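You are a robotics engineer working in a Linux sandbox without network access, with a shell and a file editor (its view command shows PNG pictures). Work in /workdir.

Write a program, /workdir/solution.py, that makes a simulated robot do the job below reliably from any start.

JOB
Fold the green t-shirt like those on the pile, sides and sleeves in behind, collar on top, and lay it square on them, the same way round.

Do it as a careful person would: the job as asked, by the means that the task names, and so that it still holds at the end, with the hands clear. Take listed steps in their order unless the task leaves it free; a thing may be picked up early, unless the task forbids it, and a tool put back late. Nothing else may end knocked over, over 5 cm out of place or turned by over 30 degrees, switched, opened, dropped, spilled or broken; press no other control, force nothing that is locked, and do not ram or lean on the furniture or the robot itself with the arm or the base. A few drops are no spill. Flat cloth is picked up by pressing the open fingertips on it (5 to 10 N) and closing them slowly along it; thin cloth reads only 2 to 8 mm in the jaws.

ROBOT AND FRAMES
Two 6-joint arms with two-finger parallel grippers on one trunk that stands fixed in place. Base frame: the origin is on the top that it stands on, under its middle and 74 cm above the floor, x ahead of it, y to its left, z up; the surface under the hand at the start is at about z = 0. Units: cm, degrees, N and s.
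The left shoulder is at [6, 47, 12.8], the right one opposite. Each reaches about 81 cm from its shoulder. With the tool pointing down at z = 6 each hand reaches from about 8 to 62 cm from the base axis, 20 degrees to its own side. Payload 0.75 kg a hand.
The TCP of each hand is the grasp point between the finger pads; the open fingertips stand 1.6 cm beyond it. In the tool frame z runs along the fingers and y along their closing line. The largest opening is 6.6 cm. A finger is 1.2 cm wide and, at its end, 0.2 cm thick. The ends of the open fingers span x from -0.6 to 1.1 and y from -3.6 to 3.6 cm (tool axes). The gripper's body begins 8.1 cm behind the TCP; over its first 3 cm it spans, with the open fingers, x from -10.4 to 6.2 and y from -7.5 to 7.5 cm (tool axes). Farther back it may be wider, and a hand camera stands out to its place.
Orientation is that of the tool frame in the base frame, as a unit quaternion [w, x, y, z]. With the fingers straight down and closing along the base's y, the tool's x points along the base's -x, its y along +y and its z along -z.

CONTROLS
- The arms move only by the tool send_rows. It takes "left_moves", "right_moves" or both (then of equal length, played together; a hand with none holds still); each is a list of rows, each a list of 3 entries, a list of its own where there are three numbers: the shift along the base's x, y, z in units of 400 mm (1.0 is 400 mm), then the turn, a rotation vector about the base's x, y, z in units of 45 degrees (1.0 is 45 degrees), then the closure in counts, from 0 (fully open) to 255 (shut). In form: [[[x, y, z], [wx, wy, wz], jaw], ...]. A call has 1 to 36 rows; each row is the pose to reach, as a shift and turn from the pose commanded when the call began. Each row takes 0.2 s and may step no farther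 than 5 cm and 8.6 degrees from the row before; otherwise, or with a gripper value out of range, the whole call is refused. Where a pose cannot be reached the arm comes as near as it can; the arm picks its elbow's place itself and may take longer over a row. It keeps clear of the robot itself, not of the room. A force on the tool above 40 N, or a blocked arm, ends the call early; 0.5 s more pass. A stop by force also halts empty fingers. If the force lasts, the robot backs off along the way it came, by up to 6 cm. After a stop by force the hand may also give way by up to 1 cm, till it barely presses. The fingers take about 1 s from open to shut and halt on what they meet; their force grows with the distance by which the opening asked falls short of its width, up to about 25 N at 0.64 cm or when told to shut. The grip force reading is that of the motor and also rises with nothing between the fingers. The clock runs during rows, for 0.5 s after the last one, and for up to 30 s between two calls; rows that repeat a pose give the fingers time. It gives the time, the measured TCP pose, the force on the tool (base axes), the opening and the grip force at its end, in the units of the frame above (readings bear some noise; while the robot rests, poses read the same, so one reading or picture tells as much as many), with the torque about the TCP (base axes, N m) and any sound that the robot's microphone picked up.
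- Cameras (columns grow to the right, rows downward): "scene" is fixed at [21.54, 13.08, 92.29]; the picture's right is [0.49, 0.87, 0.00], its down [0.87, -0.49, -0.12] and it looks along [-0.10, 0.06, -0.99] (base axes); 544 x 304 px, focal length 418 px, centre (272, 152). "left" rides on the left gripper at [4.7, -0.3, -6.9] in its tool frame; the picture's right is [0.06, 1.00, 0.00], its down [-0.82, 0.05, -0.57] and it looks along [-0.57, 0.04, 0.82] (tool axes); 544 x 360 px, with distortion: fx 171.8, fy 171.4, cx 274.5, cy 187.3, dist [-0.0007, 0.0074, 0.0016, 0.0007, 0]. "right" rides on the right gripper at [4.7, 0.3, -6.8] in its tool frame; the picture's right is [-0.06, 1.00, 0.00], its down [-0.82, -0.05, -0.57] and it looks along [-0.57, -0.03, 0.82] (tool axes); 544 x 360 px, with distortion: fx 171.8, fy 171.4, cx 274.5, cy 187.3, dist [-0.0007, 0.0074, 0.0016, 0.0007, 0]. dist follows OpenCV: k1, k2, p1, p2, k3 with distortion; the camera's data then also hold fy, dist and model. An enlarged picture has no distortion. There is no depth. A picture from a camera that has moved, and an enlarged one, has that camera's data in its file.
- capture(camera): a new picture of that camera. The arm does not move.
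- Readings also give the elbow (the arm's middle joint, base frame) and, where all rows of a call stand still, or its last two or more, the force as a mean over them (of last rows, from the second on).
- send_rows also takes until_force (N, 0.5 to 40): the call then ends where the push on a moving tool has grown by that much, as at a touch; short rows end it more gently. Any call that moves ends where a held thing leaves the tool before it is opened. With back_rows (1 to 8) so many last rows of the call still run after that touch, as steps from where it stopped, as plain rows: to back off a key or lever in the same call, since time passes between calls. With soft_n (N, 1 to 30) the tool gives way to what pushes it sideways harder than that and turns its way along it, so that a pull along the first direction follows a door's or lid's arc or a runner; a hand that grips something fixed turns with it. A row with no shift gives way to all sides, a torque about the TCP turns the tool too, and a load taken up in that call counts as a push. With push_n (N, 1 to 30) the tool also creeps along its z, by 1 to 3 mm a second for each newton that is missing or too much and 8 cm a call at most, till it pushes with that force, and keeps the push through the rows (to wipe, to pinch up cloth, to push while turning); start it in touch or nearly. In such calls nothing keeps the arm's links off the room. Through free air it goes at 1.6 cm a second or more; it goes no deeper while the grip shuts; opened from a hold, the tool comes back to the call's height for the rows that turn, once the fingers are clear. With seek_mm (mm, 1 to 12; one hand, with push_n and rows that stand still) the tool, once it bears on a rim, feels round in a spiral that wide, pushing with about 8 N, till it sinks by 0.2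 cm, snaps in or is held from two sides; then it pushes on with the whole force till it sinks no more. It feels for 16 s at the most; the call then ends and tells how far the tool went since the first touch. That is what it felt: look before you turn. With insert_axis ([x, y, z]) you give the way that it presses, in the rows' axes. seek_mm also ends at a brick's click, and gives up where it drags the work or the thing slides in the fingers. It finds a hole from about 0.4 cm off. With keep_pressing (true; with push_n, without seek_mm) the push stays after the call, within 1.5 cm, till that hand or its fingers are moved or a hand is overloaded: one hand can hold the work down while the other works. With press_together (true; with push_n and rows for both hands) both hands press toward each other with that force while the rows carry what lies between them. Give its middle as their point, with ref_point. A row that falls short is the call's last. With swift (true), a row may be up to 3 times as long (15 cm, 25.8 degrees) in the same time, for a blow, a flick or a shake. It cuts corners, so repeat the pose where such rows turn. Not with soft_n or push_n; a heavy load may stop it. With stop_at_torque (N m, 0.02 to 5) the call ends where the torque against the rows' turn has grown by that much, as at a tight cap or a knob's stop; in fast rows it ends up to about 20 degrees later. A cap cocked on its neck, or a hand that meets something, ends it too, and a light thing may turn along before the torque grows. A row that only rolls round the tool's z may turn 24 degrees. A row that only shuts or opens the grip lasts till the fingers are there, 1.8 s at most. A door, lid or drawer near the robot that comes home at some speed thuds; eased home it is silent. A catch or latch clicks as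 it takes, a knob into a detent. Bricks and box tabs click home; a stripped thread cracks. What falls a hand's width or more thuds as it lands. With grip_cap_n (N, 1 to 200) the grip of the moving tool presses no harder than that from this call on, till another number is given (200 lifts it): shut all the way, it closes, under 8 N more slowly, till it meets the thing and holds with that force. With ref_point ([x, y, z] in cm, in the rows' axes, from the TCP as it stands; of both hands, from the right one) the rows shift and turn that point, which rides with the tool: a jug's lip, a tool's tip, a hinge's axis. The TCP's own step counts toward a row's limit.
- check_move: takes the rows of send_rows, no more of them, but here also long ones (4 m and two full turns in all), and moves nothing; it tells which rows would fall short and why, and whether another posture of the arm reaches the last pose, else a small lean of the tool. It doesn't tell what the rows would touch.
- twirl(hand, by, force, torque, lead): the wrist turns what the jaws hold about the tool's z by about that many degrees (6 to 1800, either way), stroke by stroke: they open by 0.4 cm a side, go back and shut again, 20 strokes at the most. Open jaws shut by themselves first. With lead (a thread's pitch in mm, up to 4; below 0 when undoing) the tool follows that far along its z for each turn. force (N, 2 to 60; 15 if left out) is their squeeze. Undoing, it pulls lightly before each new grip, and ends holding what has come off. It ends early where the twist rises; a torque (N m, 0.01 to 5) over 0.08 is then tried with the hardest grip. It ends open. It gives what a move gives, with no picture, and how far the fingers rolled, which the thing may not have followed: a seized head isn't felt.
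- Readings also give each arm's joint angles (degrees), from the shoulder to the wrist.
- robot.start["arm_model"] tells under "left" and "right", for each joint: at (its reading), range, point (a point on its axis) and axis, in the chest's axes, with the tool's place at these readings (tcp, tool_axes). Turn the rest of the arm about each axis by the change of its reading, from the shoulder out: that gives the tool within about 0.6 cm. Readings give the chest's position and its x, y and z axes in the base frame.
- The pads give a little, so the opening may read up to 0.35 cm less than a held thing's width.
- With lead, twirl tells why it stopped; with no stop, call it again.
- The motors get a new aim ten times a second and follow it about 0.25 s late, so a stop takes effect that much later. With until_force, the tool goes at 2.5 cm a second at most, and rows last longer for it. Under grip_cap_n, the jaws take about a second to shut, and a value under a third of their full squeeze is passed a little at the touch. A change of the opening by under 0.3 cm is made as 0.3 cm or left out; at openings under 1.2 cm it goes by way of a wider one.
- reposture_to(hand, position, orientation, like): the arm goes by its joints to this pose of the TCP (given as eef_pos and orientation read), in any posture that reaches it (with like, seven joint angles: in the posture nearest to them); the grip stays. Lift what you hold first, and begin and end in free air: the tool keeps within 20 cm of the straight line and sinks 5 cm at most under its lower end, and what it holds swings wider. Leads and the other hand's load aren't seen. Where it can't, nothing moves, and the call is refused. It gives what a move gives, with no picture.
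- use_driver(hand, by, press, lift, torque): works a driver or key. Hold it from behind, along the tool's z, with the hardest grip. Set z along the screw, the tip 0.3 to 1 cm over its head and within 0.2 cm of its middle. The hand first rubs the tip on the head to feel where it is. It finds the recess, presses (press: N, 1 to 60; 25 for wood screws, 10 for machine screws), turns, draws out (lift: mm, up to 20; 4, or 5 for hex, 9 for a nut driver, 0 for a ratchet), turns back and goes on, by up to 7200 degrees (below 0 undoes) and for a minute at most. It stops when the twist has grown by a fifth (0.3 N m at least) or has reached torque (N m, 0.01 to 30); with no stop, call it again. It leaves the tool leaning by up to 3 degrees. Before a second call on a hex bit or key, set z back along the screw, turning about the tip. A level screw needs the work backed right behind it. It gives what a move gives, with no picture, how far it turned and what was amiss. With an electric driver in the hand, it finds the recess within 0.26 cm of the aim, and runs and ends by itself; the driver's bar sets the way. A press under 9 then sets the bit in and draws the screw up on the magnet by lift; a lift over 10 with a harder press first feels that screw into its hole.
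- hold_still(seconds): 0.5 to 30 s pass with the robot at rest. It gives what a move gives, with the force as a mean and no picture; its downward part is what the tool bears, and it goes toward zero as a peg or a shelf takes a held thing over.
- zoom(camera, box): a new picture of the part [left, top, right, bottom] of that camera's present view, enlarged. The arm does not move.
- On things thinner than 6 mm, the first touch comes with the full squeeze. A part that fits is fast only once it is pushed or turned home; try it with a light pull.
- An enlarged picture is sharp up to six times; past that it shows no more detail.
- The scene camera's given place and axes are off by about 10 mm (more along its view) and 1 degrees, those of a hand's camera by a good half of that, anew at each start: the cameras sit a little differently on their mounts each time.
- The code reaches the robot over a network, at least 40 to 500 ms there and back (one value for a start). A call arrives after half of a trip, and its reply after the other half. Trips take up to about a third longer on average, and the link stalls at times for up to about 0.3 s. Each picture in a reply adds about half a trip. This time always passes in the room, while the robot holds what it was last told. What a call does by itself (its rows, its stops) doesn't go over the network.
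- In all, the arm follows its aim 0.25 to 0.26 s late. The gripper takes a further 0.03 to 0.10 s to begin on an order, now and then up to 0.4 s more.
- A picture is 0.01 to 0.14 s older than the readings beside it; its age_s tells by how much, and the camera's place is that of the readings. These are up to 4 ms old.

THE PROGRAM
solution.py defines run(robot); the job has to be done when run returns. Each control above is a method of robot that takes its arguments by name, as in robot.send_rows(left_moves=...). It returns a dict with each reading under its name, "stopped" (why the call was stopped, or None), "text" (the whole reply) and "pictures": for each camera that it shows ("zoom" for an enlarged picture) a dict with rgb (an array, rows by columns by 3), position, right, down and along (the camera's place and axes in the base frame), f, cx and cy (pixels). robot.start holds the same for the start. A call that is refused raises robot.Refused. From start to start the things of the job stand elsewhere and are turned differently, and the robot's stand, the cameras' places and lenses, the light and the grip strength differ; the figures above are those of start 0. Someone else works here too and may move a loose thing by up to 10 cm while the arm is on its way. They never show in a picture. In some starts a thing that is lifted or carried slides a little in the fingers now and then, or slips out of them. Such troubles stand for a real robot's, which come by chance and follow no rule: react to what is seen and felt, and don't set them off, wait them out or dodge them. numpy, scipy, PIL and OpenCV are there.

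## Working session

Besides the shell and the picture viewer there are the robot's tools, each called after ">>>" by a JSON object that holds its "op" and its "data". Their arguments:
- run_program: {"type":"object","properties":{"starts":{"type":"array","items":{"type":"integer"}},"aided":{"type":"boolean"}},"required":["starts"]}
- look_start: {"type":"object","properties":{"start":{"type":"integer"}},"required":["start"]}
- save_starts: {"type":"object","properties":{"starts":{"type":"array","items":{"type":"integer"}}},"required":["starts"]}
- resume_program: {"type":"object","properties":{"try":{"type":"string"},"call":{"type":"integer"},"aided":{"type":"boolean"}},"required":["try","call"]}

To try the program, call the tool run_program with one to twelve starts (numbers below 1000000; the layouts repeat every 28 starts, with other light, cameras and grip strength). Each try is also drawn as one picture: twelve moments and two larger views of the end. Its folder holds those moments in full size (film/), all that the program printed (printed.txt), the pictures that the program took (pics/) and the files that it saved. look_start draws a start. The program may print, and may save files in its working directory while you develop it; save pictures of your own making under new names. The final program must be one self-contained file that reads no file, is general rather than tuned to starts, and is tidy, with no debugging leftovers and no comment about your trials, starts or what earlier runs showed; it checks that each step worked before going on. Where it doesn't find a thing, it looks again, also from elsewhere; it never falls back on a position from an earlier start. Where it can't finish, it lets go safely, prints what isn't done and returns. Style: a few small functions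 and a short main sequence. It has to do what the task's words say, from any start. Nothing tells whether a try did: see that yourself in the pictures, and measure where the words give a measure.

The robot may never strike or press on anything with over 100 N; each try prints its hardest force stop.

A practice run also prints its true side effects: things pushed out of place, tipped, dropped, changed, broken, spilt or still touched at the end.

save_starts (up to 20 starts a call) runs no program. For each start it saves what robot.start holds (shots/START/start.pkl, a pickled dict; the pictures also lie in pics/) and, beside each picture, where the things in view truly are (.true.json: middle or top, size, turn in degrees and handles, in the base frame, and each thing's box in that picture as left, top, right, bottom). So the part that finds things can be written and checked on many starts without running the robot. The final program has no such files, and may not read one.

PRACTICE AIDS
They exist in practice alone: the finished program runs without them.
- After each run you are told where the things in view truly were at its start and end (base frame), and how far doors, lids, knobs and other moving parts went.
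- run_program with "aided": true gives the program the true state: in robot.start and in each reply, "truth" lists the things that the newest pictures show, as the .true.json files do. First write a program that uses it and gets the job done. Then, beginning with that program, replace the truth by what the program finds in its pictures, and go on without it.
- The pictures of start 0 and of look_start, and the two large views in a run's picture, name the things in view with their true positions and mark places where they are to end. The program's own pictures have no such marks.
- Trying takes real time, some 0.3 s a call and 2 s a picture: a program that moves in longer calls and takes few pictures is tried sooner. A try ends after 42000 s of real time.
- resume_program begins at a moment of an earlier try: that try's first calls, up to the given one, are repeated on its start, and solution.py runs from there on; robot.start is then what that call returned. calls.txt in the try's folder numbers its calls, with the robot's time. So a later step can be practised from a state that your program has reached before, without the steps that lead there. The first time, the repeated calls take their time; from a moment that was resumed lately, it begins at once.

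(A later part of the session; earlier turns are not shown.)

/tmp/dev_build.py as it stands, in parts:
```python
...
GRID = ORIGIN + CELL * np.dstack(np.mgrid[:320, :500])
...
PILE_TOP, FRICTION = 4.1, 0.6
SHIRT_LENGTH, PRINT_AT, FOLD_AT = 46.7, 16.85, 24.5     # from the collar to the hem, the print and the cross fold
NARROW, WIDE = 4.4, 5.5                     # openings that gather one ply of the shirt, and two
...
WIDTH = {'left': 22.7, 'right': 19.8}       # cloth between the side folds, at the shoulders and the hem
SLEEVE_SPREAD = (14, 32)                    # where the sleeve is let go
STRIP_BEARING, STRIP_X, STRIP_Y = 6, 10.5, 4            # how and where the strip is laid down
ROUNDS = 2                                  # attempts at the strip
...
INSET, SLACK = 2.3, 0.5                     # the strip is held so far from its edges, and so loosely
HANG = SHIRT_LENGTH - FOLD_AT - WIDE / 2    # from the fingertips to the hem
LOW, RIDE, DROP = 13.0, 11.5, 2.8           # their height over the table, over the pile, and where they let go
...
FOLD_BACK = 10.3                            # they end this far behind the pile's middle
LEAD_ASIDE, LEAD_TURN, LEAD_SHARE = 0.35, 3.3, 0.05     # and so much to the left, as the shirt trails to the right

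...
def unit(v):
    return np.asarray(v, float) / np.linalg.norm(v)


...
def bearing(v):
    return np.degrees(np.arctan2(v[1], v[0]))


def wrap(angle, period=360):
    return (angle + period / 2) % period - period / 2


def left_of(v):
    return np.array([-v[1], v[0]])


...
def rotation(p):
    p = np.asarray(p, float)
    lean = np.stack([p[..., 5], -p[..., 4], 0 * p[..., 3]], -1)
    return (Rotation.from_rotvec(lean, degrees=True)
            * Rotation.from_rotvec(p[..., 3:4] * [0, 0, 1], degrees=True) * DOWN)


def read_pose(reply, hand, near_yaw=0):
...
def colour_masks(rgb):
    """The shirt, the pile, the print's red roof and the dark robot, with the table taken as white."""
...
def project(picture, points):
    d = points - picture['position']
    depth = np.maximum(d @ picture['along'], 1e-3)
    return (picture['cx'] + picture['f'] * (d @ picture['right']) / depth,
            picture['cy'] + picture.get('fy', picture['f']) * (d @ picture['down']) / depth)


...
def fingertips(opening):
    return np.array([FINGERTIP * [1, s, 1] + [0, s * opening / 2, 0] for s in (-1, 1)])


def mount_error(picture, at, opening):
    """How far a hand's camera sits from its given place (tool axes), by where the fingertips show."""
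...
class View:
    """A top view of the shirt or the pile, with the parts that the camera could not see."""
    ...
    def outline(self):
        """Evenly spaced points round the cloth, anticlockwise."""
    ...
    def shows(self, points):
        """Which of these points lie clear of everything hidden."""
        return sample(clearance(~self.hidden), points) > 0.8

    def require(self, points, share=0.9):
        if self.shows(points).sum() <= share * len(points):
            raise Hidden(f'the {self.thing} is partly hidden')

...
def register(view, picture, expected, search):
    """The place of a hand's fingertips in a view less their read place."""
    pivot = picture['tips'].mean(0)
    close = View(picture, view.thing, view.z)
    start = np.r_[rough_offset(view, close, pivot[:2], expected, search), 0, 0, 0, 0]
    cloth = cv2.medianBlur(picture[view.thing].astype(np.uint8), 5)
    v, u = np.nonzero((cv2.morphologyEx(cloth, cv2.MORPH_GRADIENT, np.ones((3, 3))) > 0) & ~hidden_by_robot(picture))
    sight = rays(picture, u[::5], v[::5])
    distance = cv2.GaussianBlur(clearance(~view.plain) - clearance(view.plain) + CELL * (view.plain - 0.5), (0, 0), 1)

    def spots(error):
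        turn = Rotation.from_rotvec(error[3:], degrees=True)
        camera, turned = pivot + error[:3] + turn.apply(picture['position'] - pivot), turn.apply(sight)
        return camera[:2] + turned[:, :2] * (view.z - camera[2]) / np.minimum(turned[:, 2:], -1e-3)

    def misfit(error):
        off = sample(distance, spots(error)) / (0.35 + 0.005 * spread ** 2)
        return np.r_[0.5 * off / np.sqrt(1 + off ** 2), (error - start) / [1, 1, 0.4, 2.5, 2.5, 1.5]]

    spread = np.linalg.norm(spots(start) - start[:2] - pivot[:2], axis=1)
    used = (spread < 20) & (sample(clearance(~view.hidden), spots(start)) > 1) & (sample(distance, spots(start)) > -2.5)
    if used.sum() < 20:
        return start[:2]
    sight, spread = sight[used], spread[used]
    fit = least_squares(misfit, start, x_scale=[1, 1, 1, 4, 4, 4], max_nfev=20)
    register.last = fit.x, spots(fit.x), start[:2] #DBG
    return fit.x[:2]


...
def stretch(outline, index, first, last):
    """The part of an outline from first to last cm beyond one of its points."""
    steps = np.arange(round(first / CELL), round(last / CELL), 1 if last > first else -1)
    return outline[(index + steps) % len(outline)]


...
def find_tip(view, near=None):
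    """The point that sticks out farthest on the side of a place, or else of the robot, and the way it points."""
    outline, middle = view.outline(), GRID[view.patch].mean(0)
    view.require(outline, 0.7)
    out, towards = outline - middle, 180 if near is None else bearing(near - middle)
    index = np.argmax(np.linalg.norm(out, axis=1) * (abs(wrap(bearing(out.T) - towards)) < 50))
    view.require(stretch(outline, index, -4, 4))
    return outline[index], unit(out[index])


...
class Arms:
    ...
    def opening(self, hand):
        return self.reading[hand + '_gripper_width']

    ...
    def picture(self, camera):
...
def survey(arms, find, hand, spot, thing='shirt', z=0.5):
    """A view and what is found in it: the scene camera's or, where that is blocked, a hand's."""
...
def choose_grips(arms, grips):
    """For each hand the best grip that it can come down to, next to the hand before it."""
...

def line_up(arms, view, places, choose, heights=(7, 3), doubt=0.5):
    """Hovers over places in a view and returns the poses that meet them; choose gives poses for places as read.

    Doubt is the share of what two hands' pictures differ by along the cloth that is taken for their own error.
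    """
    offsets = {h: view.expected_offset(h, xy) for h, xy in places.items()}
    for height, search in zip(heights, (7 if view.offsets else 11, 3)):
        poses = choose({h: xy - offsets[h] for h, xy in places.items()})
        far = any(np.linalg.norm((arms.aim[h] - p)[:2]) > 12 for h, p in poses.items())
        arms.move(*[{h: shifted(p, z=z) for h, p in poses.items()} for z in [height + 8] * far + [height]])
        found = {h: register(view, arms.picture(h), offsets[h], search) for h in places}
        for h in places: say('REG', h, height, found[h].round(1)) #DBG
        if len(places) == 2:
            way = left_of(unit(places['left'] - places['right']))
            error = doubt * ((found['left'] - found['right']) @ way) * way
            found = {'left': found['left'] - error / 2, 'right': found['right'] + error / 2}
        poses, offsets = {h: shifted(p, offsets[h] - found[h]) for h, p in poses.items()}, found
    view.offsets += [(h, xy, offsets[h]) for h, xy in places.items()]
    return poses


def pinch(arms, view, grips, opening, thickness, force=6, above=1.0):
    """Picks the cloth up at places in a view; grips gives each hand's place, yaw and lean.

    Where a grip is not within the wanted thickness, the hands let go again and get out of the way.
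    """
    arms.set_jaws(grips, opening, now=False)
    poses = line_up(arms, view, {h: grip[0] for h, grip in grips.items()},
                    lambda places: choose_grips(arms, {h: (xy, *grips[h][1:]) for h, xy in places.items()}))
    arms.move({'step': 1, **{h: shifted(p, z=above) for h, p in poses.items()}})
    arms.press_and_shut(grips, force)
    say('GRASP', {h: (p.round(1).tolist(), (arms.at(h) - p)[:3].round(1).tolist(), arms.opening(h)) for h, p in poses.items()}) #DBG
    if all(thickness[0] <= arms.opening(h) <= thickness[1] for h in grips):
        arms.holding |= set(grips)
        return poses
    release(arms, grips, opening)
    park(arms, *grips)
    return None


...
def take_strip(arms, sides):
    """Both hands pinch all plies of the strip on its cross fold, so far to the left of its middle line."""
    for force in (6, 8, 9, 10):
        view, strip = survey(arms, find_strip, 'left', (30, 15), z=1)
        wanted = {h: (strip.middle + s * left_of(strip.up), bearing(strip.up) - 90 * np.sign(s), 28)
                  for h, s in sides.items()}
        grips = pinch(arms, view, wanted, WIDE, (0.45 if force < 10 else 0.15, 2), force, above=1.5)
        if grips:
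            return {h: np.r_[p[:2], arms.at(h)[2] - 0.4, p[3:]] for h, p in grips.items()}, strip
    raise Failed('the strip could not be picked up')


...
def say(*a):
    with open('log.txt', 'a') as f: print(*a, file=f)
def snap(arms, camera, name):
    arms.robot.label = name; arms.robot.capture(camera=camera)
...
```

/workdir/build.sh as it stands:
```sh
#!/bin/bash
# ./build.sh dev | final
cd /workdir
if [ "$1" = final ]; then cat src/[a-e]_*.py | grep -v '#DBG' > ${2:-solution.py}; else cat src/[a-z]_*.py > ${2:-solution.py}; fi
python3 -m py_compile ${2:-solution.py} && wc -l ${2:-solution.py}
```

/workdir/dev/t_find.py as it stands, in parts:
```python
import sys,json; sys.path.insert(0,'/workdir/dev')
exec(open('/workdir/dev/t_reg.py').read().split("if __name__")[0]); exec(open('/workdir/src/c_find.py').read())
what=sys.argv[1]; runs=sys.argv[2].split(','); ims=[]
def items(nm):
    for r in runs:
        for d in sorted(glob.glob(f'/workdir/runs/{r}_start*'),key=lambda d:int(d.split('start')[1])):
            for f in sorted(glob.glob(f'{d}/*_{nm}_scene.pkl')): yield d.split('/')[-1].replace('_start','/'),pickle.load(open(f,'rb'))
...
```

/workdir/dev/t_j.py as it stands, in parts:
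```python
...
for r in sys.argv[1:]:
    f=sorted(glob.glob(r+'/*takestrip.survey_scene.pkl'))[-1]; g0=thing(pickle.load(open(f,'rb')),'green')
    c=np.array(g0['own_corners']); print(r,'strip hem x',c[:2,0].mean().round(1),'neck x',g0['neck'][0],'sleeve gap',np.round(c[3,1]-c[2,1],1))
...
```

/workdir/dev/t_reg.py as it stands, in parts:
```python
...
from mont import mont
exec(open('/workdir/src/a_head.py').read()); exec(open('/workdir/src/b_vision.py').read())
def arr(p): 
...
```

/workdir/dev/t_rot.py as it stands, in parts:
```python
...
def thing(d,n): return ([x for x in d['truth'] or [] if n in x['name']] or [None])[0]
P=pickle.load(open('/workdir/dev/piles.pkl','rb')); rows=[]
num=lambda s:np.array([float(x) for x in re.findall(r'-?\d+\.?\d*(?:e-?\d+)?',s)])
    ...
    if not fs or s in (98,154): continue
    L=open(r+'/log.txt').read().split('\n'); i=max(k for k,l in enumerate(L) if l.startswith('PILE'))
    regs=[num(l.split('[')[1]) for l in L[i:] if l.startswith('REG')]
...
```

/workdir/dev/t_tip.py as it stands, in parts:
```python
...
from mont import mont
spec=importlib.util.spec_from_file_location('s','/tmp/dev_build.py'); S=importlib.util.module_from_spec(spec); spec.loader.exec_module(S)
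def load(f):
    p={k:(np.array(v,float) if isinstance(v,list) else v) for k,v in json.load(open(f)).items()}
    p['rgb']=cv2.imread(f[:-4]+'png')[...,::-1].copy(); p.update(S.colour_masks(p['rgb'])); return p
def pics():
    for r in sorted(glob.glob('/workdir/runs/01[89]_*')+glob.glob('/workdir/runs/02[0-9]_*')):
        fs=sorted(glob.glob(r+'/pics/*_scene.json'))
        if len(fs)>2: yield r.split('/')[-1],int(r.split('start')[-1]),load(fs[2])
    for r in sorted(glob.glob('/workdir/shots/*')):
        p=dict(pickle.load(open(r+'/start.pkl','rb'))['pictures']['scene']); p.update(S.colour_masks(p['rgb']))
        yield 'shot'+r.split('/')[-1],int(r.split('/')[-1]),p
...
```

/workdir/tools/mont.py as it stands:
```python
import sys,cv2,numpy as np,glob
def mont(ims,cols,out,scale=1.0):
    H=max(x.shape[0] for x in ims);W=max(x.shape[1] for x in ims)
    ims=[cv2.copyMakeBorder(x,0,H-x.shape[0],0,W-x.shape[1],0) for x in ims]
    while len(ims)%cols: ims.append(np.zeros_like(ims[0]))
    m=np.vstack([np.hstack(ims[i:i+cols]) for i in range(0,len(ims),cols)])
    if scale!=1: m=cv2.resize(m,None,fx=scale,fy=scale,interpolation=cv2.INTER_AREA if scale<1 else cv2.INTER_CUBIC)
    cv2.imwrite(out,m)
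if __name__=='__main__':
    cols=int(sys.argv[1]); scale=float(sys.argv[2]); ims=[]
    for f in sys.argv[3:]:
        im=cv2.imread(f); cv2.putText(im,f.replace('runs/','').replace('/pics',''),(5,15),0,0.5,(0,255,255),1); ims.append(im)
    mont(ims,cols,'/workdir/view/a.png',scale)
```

```bash
cd /workdir; cat > dev/t_roll.py <<'EOF'
"""roll of each hand, from its pictures, against the thickness of its grip on the strip"""
import sys,pickle,glob,re,ast,numpy as np,importlib.util
from scipy.spatial.transform import Rotation
spec=importlib.util.spec_from_file_location('s','/tmp/dev_build.py'); S=importlib.util.module_from_spec(spec); spec.loader.exec_module(S)
def pic(f,mount=None):
    d=pickle.load(open(f,'rb')); p=dict(d['pic']); p.update(S.colour_masks(p['rgb'])); cam=f.split('_')[-1][:-4]
    if cam!='scene':
        at=S.read_pose(d['reading'],cam); w=d['reading'][cam+'_gripper_width']
        if mount is None: return S.mount_error(p,at,w)
        p['position']=p['position']+S.rotation(at).apply(mount); p['tips']=at[:3]+S.rotation(at).apply(S.fingertips(w)); p['at']=at
    return p
rows=[]
for r in sys.argv[1:]:
    t=open(r+'/log.txt').read().splitlines(); s=int(r.split('start')[-1])
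    G=[ast.literal_eval(l[l.index('{'):]) for l in t if 'GRASP' in l and 'left' in l and 'right' in l]
    fs=sorted(glob.glob(r+'/*.pkl')); sc=[i for i,f in enumerate(fs) if 'takestrip.survey_scene' in f]
    if not G or len(sc)!=len(G): continue
    M={h:pic(sorted(glob.glob(f'{r}/*_{h}.pkl'))[0]) for h in S.HANDS}
    M={h:np.zeros(3) if m is None else m for h,m in M.items()}
    for k,(i,g) in enumerate(zip(sc,G)):
        if 'lineup' not in fs[i+1]: continue
        v=S.View(pic(fs[i]),'shirt',1); line=''
        for j,h in enumerate(S.HANDS):
            off=np.zeros(2); res=[]
            for f,search in ((fs[i+1+j],7),(fs[i+3+j],3)):
                p=pic(f,M[h]); off=S.register(v,p,off,search); x=S.register.last[0]
                y=S.rotation(p['at']).apply([0,1,0]); y*=np.sign(y[0]); y2=Rotation.from_rotvec(x[3:],degrees=True).apply(y)
                res+= [np.degrees(np.arcsin(y[2])),np.degrees(np.arcsin(y2[2]))]
            line+=' | %s w %.2f read %4.1f seen %5.1f %5.1f'%(h[0],g[h][2],res[2],res[1],res[3]); rows.append((s%28,j,k,g[h][2],res[2],res[1],res[3]))
        print('L%2d %-13s #%d'%(s%28,r[5:],k)+line,flush=True)
pickle.dump(np.array(rows),open('/tmp/roll.pkl','wb'))
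EOF
python3 dev/t_roll.py runs/01[789]_* runs/02[012]_* | sort -k1.2n
```

```text
L 0 018_start0    #0 | l w 0.72 read  0.2 seen   0.8  -2.5 | r w 0.70 read -0.2 seen   1.5   2.2
L 0 022_start56   #0 | l w 0.63 read  0.5 seen  -0.5  -2.7 | r w 0.74 read  0.1 seen   0.4   1.5
L 1 020_start29   #0 | l w 0.72 read  0.3 seen   1.4   2.4 | r w 0.63 read -0.1 seen  -0.6  -0.4
L 1 022_start57   #0 | l w 0.58 read  0.1 seen   0.6   1.2 | r w 0.70 read  0.0 seen  -1.4  -0.3
L 2 019_start30   #0 | l w 0.60 read  0.3 seen  -1.1  -0.8 | r w 0.67 read -0.7 seen   2.3   2.5
L 3 019_start31   #0 | l w 0.75 read  0.3 seen  -1.4  -0.5 | r w 0.58 read -0.3 seen  -1.2  -1.6
L 3 020_start59   #0 | l w 0.61 read  0.4 seen  -1.1  -0.9 | r w 0.32 read -0.4 seen  -0.5  -0.3
L 3 020_start59   #1 | l w 0.65 read  0.2 seen  -1.1  -1.0 | r w 0.72 read  0.2 seen  -0.6  -0.2
L 4 020_start32   #0 | l w 0.78 read  0.4 seen   0.7   1.7 | r w 0.67 read  0.0 seen   2.6   3.8
L 4 021_start60   #0 | l w 0.61 read  0.2 seen   1.6   1.5 | r w 0.42 read -0.1 seen   1.4   2.6
L 4 021_start60   #1 | l w 0.73 read  0.6 seen   1.2   2.4 | r w 0.59 read  0.0 seen   1.0   2.8
L 5 019_start33   #0 | l w 0.67 read  0.2 seen  -1.4  -0.7 | r w 0.63 read -0.1 seen  -2.4  -1.8
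L 5 022_start61   #0 | l w 0.76 read  0.1 seen  -0.3   0.7 | r w 0.70 read -0.1 seen  -1.9  -1.2
L 6 019_start34   #0 | l w 0.62 read  0.6 seen  -0.5  -0.2 | r w 0.54 read -0.2 seen   2.0   2.2
L 7 018_start7    #0 | l w 0.68 read  0.5 seen  -0.6  -2.2 | r w 0.65 read -0.3 seen  -0.7  -0.3
L 7 019_start63   #0 | l w 0.73 read  0.4 seen  -1.8  -2.6 | r w 0.66 read -0.2 seen  -0.3  -0.4
L 7 020_start91   #0 | l w 0.67 read  0.5 seen  -0.5  -0.8 | r w 0.62 read -0.1 seen  -0.7  -0.1
L 7 021_start119  #0 | l w 0.60 read  0.3 seen  -1.0  -1.7 | r w 0.76 read  0.1 seen  -0.9   0.0
L 8 018_start36   #0 | l w 0.39 read  0.3 seen   0.1   0.1 | r w 0.65 read -0.1 seen  -2.9  -2.8
L 8 018_start36   #1 | l w 0.59 read  0.4 seen  -0.4  -0.2 | r w 0.59 read  0.1 seen  -1.9  -2.6
L 8 020_start64   #0 | l w 0.65 read  0.3 seen  -0.9  -1.1 | r w 0.61 read  0.0 seen  -1.1  -1.4
L 8 021_start92   #0 | l w 0.44 read  0.3 seen  -0.7  -2.6 | r w 0.68 read  0.1 seen  -2.2  -1.4
L 8 021_start92   #1 | l w 0.48 read  0.2 seen  -2.0  -2.5 | r w 0.68 read  0.1 seen  -2.1  -1.9
L 9 018_start9    #0 | l w 0.65 read  0.2 seen   0.6   0.3 | r w 0.42 read -0.3 seen  -2.2  -2.4
L 9 018_start9    #1 | l w 0.78 read  0.7 seen   0.3   1.4 | r w 0.58 read  0.2 seen  -2.0  -2.4
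L 9 019_start37   #0 | l w 0.65 read  0.3 seen   0.2  -0.1 | r w 0.84 read -0.0 seen  -1.7  -0.4
L10 018_start10   #0 | l w 0.72 read  0.4 seen  -1.9  -2.3 | r w 0.82 read -0.3 seen   0.2   1.3
L10 019_start38   #0 | l w 0.67 read  0.7 seen  -1.3  -2.3 | r w 0.70 read -0.4 seen   0.4   1.1
L10 020_start66   #0 | l w 0.65 read  0.4 seen  -1.9  -2.2 | r w 0.63 read -0.2 seen   0.3   1.3
L10 021_start94   #0 | l w 0.60 read  0.2 seen  -2.8  -3.2 | r w 0.62 read -0.6 seen   1.0   1.5
L10 022_start122  #0 | l w 0.66 read  0.3 seen  -1.3  -2.4 | r w 0.59 read -0.2 seen  -0.1   1.0
L11 018_start11   #0 | l w 0.64 read  0.5 seen  -0.8  -0.4 | r w 0.60 read -0.3 seen  -1.4  -0.4
L11 020_start39   #0 | l w 0.78 read  0.3 seen  -0.3  -0.0 | r w 0.66 read -0.1 seen  -1.7   0.9
L11 021_start67   #0 | l w 0.61 read -0.0 seen  -1.1  -1.1 | r w 0.53 read -0.3 seen  -1.4  -0.3
L11 022_start95   #0 | l w 0.64 read  0.4 seen  -1.5  -1.2 | r w 0.82 read -0.1 seen  -0.6  -0.1
L12 019_start40   #0 | l w 0.63 read  0.1 seen  -3.5  -4.2 | r w 0.56 read -0.5 seen   1.5   1.8
L13 019_start41   #0 | l w 0.64 read  0.3 seen  -0.4   0.2 | r w 0.63 read -0.2 seen  -2.4  -2.5
L14 018_start14   #0 | l w 0.72 read  0.6 seen   2.9   3.6 | r w 0.36 read -0.2 seen  -3.8  -6.1
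L14 018_start14   #1 | l w 0.67 read  0.6 seen   2.2   3.4 | r w 0.46 read -0.1 seen  -5.0  -6.2
L14 019_start42   #0 | l w 0.80 read  0.6 seen   2.8   3.3 | r w 0.45 read -0.1 seen  -4.0  -4.8
L14 020_start70   #0 | l w 0.68 read  0.4 seen   1.8   1.7 | r w 0.51 read  0.0 seen  -2.4  -3.0
L14 021_start98   #0 | l w 0.66 read  0.4 seen   2.5   2.5 | r w 0.44 read -0.1 seen  -3.2  -3.1
L14 021_start98   #1 | l w 0.75 read  0.2 seen   1.7   2.2 | r w 0.68 read  0.1 seen  -1.8  -2.8
L14 022_start126  #0 | l w 0.66 read  0.6 seen   1.6   2.8 | r w 0.69 read -0.2 seen  -2.4  -3.8
L14 022_start154  #0 | l w 0.54 read  0.4 seen   1.4   1.4 | r w 0.36 read  0.0 seen  -2.4  -3.0
L14 022_start154  #1 | l w 0.72 read  0.4 seen   0.5   1.3 | r w 0.63 read -0.3 seen  -2.2  -2.9
L17 020_start45   #0 | l w 0.63 read  0.5 seen   0.7   2.1 | r w 0.52 read -0.0 seen   2.7   3.5
L17 021_start73   #0 | l w 0.53 read  0.3 seen   0.8   2.2 | r w 0.62 read -0.4 seen   2.4   0.0
L21 019_start49   #0 | l w 0.60 read  0.6 seen  -0.1  -0.4 | r w 0.58 read -0.2 seen   0.4   1.1
L21 020_start77   #0 | l w 0.70 read  0.4 seen   0.4   0.3 | r w 0.73 read -0.2 seen   0.2   0.5
L21 021_start105  #0 | l w 0.62 read  0.6 seen   1.0   1.4 | r w 0.59 read -0.1 seen  -0.1   0.1
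L22 019_start50   #0 | l w 0.43 read  0.5 seen  -1.3  -4.6 | r w 0.74 read -0.2 seen  -1.9  -2.1
L22 019_start50   #1 | l w 0.67 read  0.2 seen  -2.6  -5.8 | r w 0.58 read  0.1 seen  -1.9  -2.1
L22 022_start78   #0 | l w 0.61 read  0.4 seen  -1.9  -4.9 | r w 0.80 read -0.2 seen  -2.1  -2.5
L23 021_start51   #0 | l w 0.68 read  0.2 seen  -4.1  -4.5 | r w 0.60 read -0.3 seen   0.5   0.2
L23 022_start79   #0 | l w 0.59 read  0.0 seen  -3.5  -5.2 | r w 0.59 read -0.3 seen  -0.6  -0.8
L24 022_start52   #0 | l w 0.65 read  0.2 seen  -1.7  -2.5 | r w 0.53 read  0.1 seen  -1.4  -0.9
L25 020_start53   #0 | l w 0.59 read  0.6 seen   0.3   1.5 | r w 0.55 read -0.3 seen   1.0   1.3
L25 021_start81   #0 | l w 0.73 read  0.4 seen   0.5   1.2 | r w 0.73 read -0.2 seen   0.5   1.1
L25 022_start109  #0 | l w 0.57 read  0.5 seen  -0.6   0.9 | r w 0.65 read  0.0 seen   1.9   1.5
L26 021_start54   #0 | l w 0.59 read  0.7 seen  -1.2  -1.2 | r w 0.55 read -0.2 seen   4.5   5.4
L26 022_start82   #0 | l w 0.44 read  0.4 seen  -1.7  -2.4 | r w 0.33 read -0.6 seen   6.4   7.0
L26 022_start82   #1 | l w 0.62 read  0.5 seen  -1.7  -1.7 | r w 0.42 read -0.0 seen   4.9   6.9
L26 022_start82   #2 | l w 0.59 read  0.2 seen  -0.6  -1.2 | r w 0.66 read  0.0 seen   6.0   7.5
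L27 018_start27   #0 | l w 0.78 read  0.5 seen  -0.2   0.6 | r w 0.58 read -0.1 seen  -0.5  -0.2
L27 020_start55   #0 | l w 0.71 read  0.5 seen  -1.2  -0.7 | r w 0.57 read -0.2 seen   0.8   1.5
L27 021_start83   #0 | l w 0.58 read  0.3 seen  -1.1  -0.3 | r w 0.75 read  0.0 seen  -0.8   0.6
```

```bash
cd /workdir; cat > /tmp/v.py <<'EOF'
import sys; sys.path.insert(0,'/workdir/dev')
from t_tip import *
ims=[]
for name,s,p in pics():
    if name in ('024_start312','024_start309','shot1012','shot1017','021_start83','022_start82','024_start329','018_start14'):
        v=S.View(p,'shirt',1.5); o=v.outline(); m=S.GRID[v.patch].mean(0)
        im=np.ascontiguousarray(p['rgb'][...,::-1]).copy(); im=np.clip(im*(220/np.percentile(im,90)),0,255).astype(np.uint8)
        u,w=S.project(p,np.c_[o,np.full(len(o),1.5)]); cu,cw=S.project(p,np.r_[m,1.5]); K=2.4
        M=np.array([[K,0,200-K*cu],[0,K,200-K*cw]]); big=cv2.warpAffine(im,M,(400,400),flags=cv2.INTER_CUBIC)
        sh=v.shows(o)
        for a,b,c in zip(u,w,sh): cv2.circle(big,(int(200+K*(a-cu)),int(200+K*(b-cw))),1,(255,255,0) if c else (0,0,255),-1)
        sec=abs(S.wrap(S.bearing((o-m).T)-180))<50
        cv2.putText(big,'%s %.2f'%(name,sh[sec].mean()),(4,14),0,.5,(0,255,255),1); ims.append(big)
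mont(ims,4,'/workdir/view/x.png')
EOF
python3 /tmp/v.py
```

```text
(no output)
```

View /workdir/view/x.png

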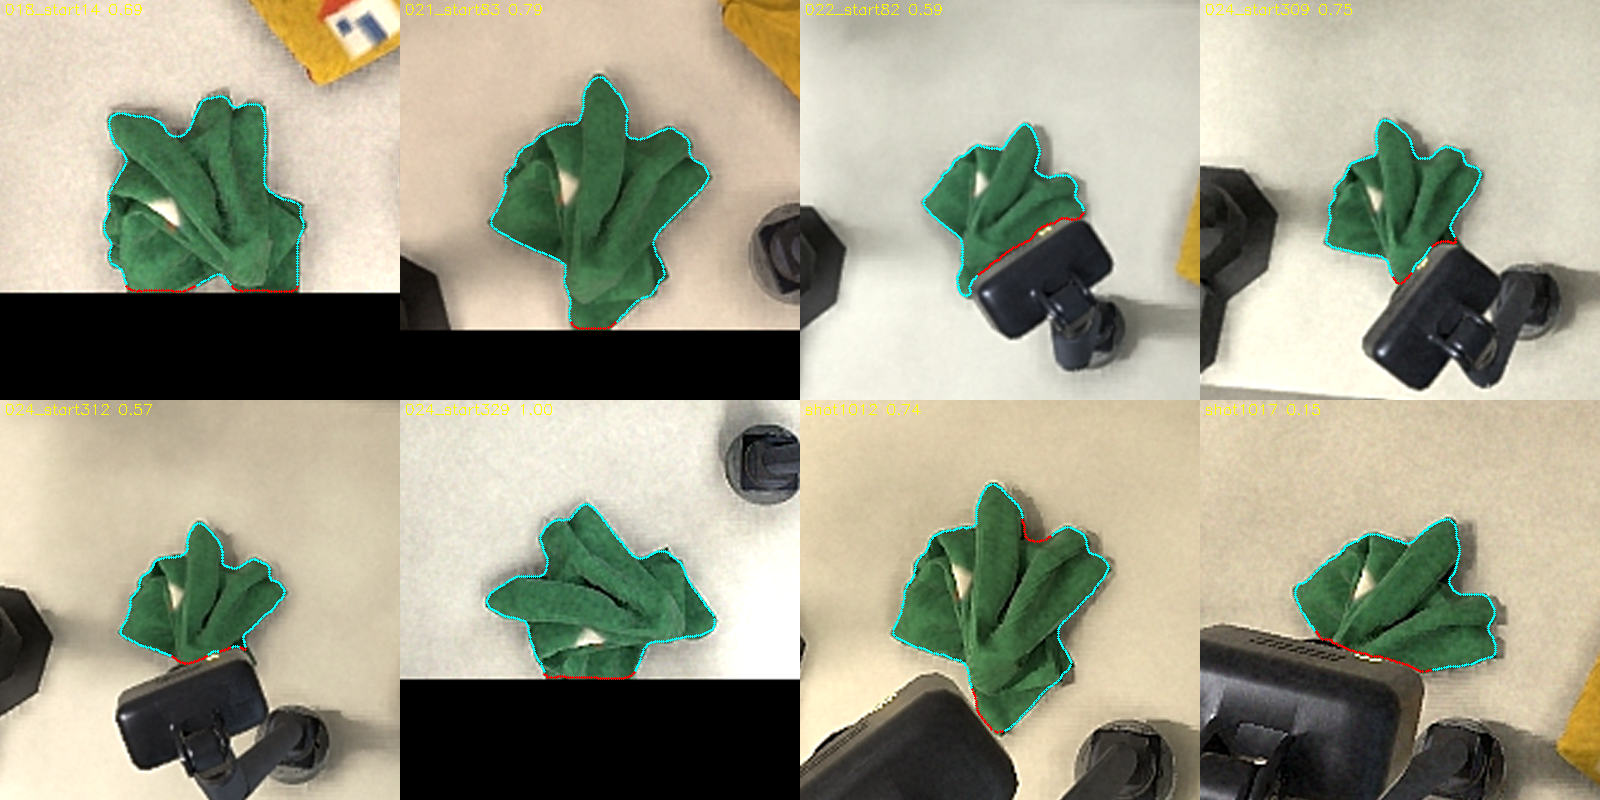

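```bash
cd /workdir; python3 - <<'EOF'
import re
def sub(f,a,b):
    s=open(f).read(); assert s.count(a)==1,(f,a,s.count(a)); open(f,'w').write(s.replace(a,b))
sub('src/c_find.py','''    index = np.argmax(np.linalg.norm(out, axis=1) * (abs(wrap(bearing(out.T) - towards)) < 50))
    view.require(stretch(outline, index, -4, 4))
''','''    side = abs(wrap(bearing(out.T) - towards)) < 50
    index = np.argmax(np.linalg.norm(out, axis=1) * side)
    view.require(outline[side], 0.75 if np.linalg.norm(out[index]) > SLEEVE_OUT else 0.95)
    view.require(stretch(outline, index, -4, 4))
''')
sub('src/a_head.py','46.7, 16.85, 24.5 ','46.7, 16.85, 24.0 ')
sub('src/a_head.py','0.35, 3.3, 0.05 ','0.35, 3.0, 0.05 ')
sub('src/a_head.py','''SLEEVE_SPREAD = (14, 32)                    # where the sleeve is let go
''','''SLEEVE_OUT, SLEEVE_SPREAD = 13, (14, 32)    # how far a sleeve sticks out of a heap, and where it is let go
''')
sub('src/a_head.py','''HANG = SHIRT''','''RIDGE = 1.3                                 # cloth that a pinch leaves gathered on either side
HANG = SHIRT''')
sub('src/b_vision.py','''    """The place of a hand's fingertips in a view less their read place."""''','''    """The place of a hand's fingertips in a view less their read place, and likewise the lean of its fingers."""''')
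sub('src/b_vision.py','''        return start[:2]
''','''        return start[:2], np.zeros(2)
''')
sub('src/b_vision.py','''    return fit.x[:2]''','''    return fit.x[:2], left_of(fit.x[3:5])''')
sub('src/d_motion.py','''def line_up(arms, view, places, choose, heights=(7, 3), doubt=0.5):
    """Hovers over places in a view and returns the poses that meet them; choose gives poses for places as read.

    Doubt is the share of what two hands' pictures differ by along the cloth that is taken for their own error.
    """''','''def evened(p, lean):
    """A pose that puts both fingertips equally low, for a hand that leans so much more than it reads."""
    closing = unit(rotation(p).apply([0, 1, 0])[:2])
    return np.r_[p[:4], p[4:] - np.clip(lean @ closing, -6, 6) * closing]


def line_up(arms, view, places, choose, heights=(7, 3), doubt=0.5, even=0):
    """Hovers over places in a view and returns the poses that meet them; choose gives poses for places as read.

    Doubt is the share of what two hands' pictures differ by along the cloth that is taken for their own error,
    and even the share of a tilt between the fingertips that is made up for.
    """''')
sub('src/d_motion.py','''        found = {h: register(view, arms.picture(h), offsets[h], search) for h in places}
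        for h in places: say('REG', h, height, found[h].round(1)) #DBG
''','''        found, leans = {}, {}
        for h in places:
            found[h], leans[h] = register(view, arms.picture(h), offsets[h], search)
        for h in places: say('REG', h, height, found[h].round(1), leans[h].round(1)) #DBG
''')
sub('src/d_motion.py','''    view.offsets += [(h, xy, offsets[h]) for h, xy in places.items()]
    return poses
''','''    view.offsets += [(h, xy, offsets[h]) for h, xy in places.items()]
    return {h: evened(p, even * leans[h]) for h, p in poses.items()}
''')
sub('src/d_motion.py','force=6, above=1.0):','force=6, above=1.0, even=0):')
sub('src/d_motion.py','''                    lambda places: choose_grips(arms, {h: (xy, *grips[h][1:]) for h, xy in places.items()}))''',
'''                    lambda read: choose_grips(arms, {h: (xy, *grips[h][1:]) for h, xy in read.items()}), even=even)''')
sub('src/e_steps.py','''    for force in (6, 8, 9, 10):
        view, strip = survey(arms, find_strip, 'left', (30, 15), z=1)
        wanted = {h: (strip.middle + s * left_of(strip.up), bearing(strip.up) - 90 * np.sign(s), 28)
                  for h, s in sides.items()}
        grips = pinch(arms, view, wanted, WIDE, (0.45 if force < 10 else 0.15, 2), force, above=1.5)
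''','''    for force, thinnest, ahead in (7, 0.45, 0), (8, 0.4, RIDGE), (9, 0.28, RIDGE), (10, 0.15, RIDGE):
        view, strip = survey(arms, find_strip, 'left', (30, 15), z=1)
        wanted = {h: (strip.middle + ahead * strip.up + s * left_of(strip.up), bearing(strip.up) - 90 * np.sign(s), 28)
                  for h, s in sides.items()}
        grips = pinch(arms, view, wanted, WIDE, (thinnest, 2), force, above=1.5, even=0.8)
''')
EOF
./build.sh dev /tmp/dev_build.py; python3 dev/t_tip.py | grep -v " tip "; cat > /tmp/chk.py <<'EOF'
import sys,pickle,glob,numpy as np
src=open('/workdir/dev/t_roll.py').read().split('rows=[]')[0]; exec(src)
for r in ['022_start82','018_start14','022_start78']:
    r='/workdir/runs/'+r; fs=sorted(glob.glob(r+'/*.pkl')); i=[i for i,f in enumerate(fs) if 'takestrip.survey_scene' in f][0]
    M={h:pic(sorted(glob.glob(f'{r}/*_{h}.pkl'))[0]) for h in S.HANDS}; v=S.View(pic(fs[i]),'shirt',1)
    for j,h in enumerate(S.HANDS):
        off=np.zeros(2)
        for f,search in ((fs[i+1+j],7),(fs[i+3+j],3)):
            p=pic(f,M[h]); off,lean=S.register(v,p,off,search); x=S.register.last[0]
        true=lambda q:np.degrees(np.arcsin((Rotation.from_rotvec(x[3:],degrees=True)*S.rotation(q)).apply([0,1,0])[2]))
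        q=S.evened(p['at'],0.8*lean); print(h,true(p['at']).round(1),'->',true(q).round(1),p['at'].round(1),q.round(1),[round(S.bearing(S.rotation(a).apply([0,1,0])),1) for a in (p['at'],q)])
EOF
python3 /tmp/chk.py
python3 - <<'EOF'
import sys; sys.path.insert(0,'/workdir/dev')
from t_tip import *
for r in ['018_start14','021_start83','024_start309']:
    for f in sorted(glob.glob(f'/workdir/runs/{r}/pics/0[01]*_left.json'))[2:4]:
        p=load(f); 
        if p['position'][2]<30: continue
        p['tips']=p['position']+np.array([[ -4,3.3,-8.5],[-4,-3.3,-8.5]])
        print(f,p['position'])
        v=S.View(p,'shirt',1.5)
        try: tip,out=S.find_tip(v); print(tip,np.linalg.norm(tip-S.GRID[v.patch].mean(0)))
        except S.Failed as e: print(e)
EOF
```

```text
1104 /tmp/dev_build.py
L 1 024_start309  area 311 share 0.90 Hidden
L 1 shot1         area 337 share 0.94 Hidden
L 4 024_start312  area 300 share 0.88 Hidden
L 4 shot1012      area 342 share 0.86 Hidden
L 9 shot1017      area 276 share 0.79 Hidden
L14 018_start14   area 335 share 0.82 Hidden
L14 shot14        area 336 share 0.81 Hidden
L26 022_start82   area 321 share 0.77 Hidden
L27 021_start83   area 327 share 0.94 Hidden
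left -2.4 -> -0.2 [ 30.2  22.3   3.7 -85.1   2.8 -28. ] [ 30.2  22.3   3.7 -85.1   5.1 -27.9] [np.float64(5.0), np.float64(5.6)]
right -7.0 -> -1.2 [32.   8.3  3.  95.  -3.1 27.5] [32.   8.3  3.  95.  -9.1 26.9] [np.float64(-174.8), np.float64(-173.4)]
left 3.6 -> 1.3 [ 29.1  21.3   3.9 -84.8   3.2 -28.1] [ 29.1  21.3   3.9 -84.8   0.7 -28.4] [np.float64(5.3), np.float64(4.7)]
right 6.1 -> 1.6 [30.3  7.7  3.6 96.3 -3.3 28. ] [30.3  7.7  3.6 96.3  1.4 28.5] [np.float64(-173.7), np.float64(-174.8)]
left -4.9 -> -0.9 [ 27.2  21.5   4.1 -83.    3.9 -28.2] [ 27.2  21.5   4.1 -83.    8.1 -27.7] [np.float64(7.1), np.float64(8.2)]
right 2.5 -> 0.8 [29.7  8.6  3.4 96.4 -3.4 28. ] [29.7  8.6  3.4 96.4 -1.6 28.2] [np.float64(-173.5), np.float64(-173.9)]
/workdir/runs/018_start14/pics/008_left.json [12.54 15.28 46.18]
[ 8.97989693 18.29982821] 14.151238730096724
/workdir/runs/021_start83/pics/008_left.json [ 4.37 19.77 46.71]
[-1.31062189 25.19689057] 14.527333611080563
/workdir/runs/024_start309/pics/008_left.json [ 4.77 21.32 46.51]
[ 0.28469708 18.82651458] 14.51749021500211
```

```bash
cd /workdir; (cd dev; timeout 500 python3 dry.py 15,20 2>&1 | tail -12); ./build.sh final; awk 'length>120' solution.py | wc -l; python3 -m pyflakes solution.py 2>&1 | head; grep -c "DBG\|say(\|snap(" solution.py; mkdir -p src_025; cp src/* src_025/; cp solution.py src_025/final.py
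```

```text
Traceback (most recent call last):
  File "/workdir/dev/dry.py", line 41, in <module>
    m=M(i,'017_start2'); G['run'](m); print(i,'sim time',round(m.t),'rows',m.rows,'calls',m.calls,'cpu',round(time.process_time()-t,1)); sys.stdout.flush(); os.system('grep -E "^(DROPS|FAILED|NOTE)" log.txt')
                         ~~~~~~~~^^^
  File "<string>", line 1102, in run
  File "<string>", line 1038, in run
  File "<string>", line 980, in fold_lengthwise
  File "<string>", line 757, in take_sleeve
  File "<string>", line 713, in pinch
  File "<string>", line 702, in line_up
  File "<string>", line 117, in shifted
ValueError: operands could not be broadcast together with shapes (6,) (5,) 
1018 solution.py
0
python3.13: No module named pyflakes
0
```

```bash
cd /workdir; grep -n "register" dev/dry.py dev/mock*.py | cut -c1-220
```

```text
dev/dry.py:32:    G['register']=lambda view,picture,expected,search:np.zeros(2)
```

```bash
cd /workdir; sed -i "s/G\['register'\]=lambda view,picture,expected,search:np.zeros(2)/G['register']=lambda view,picture,expected,search:(np.zeros(2),np.array([5.,1]))/" dev/dry.py; cd dev; timeout 560 python3 dry.py 15,19,20,4,6 2>&1 | cut -c1-220 | tail -40
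```

```text
NOTE facing 20.0 -4.0
NOTE push [-0. -0. -0.]
NOTE push [-0. -0. -0.]
FAILED the print on the shirt does not show
Not done: the print on the shirt does not show
19 sim time 138 rows 429 calls 55 cpu 6.7
NOTE span 37.3
DROPS {'left': [10.4, -12.8, 6.9, -111.3, -15.6, -34.6], 'right': [7.7, -29.0, 6.9, 70.7, -21.7, 3.5]} {'left': 8.2, 'right': np.float64(-8.2)} 0.0
NOTE shift 0.0 0.35
NOTE facing 18.0 -9.0
NOTE push [-0. -0.  0.]
NOTE push [-0. -0.  0.]
FAILED the print on the shirt does not show
Not done: the print on the shirt does not show
20 sim time 138 rows 427 calls 56 cpu 6.5
NOTE span 37.3
DROPS {'left': [13.8, -14.5, 6.9, -110.9, -15.4, -34.7], 'right': [11.3, -30.7, 6.9, 71.1, -21.7, 3.4]} {'left': 8.2, 'right': np.float64(-8.2)} 0.0
NOTE shift 0.0 0.35
NOTE facing 18.0 -9.0
NOTE push [-0.  0.  0.]
NOTE push [-0.  0.  0.]
FAILED the print on the shirt does not show
Not done: the print on the shirt does not show
4 sim time 140 rows 432 calls 57 cpu 6.8
NOTE span 37.3
DROPS {'left': [11.1, -17.2, 6.9, -114.8, -17.7, -33.6], 'right': [7.5, -33.2, 6.9, 67.2, -21.5, 4.9]} {'left': 8.2, 'right': np.float64(-8.2)} 0.0
NOTE shift -0.0 0.73
NOTE facing 18.0 -13.0
NOTE push [-0. -0.  0.]
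NOTE push [-0. -0.  0.]
FAILED the print on the shirt does not show
Not done: the print on the shirt does not show
6 sim time 141 rows 435 calls 57 cpu 7.1
NOTE span 37.3
DROPS {'left': [16.8, -16.8, 6.9, -117.2, -19.1, -32.8], 'right': [12.5, -32.6, 6.9, 64.8, -21.2, 5.8]} {'left': 8.2, 'right': np.float64(-8.2)} 0.0
NOTE shift 0.0 0.37
NOTE facing 19.0 -15.0
NOTE push [-0. -0.  0.]
NOTE push [-0. -0.  0.]
FAILED the print on the shirt does not show
```

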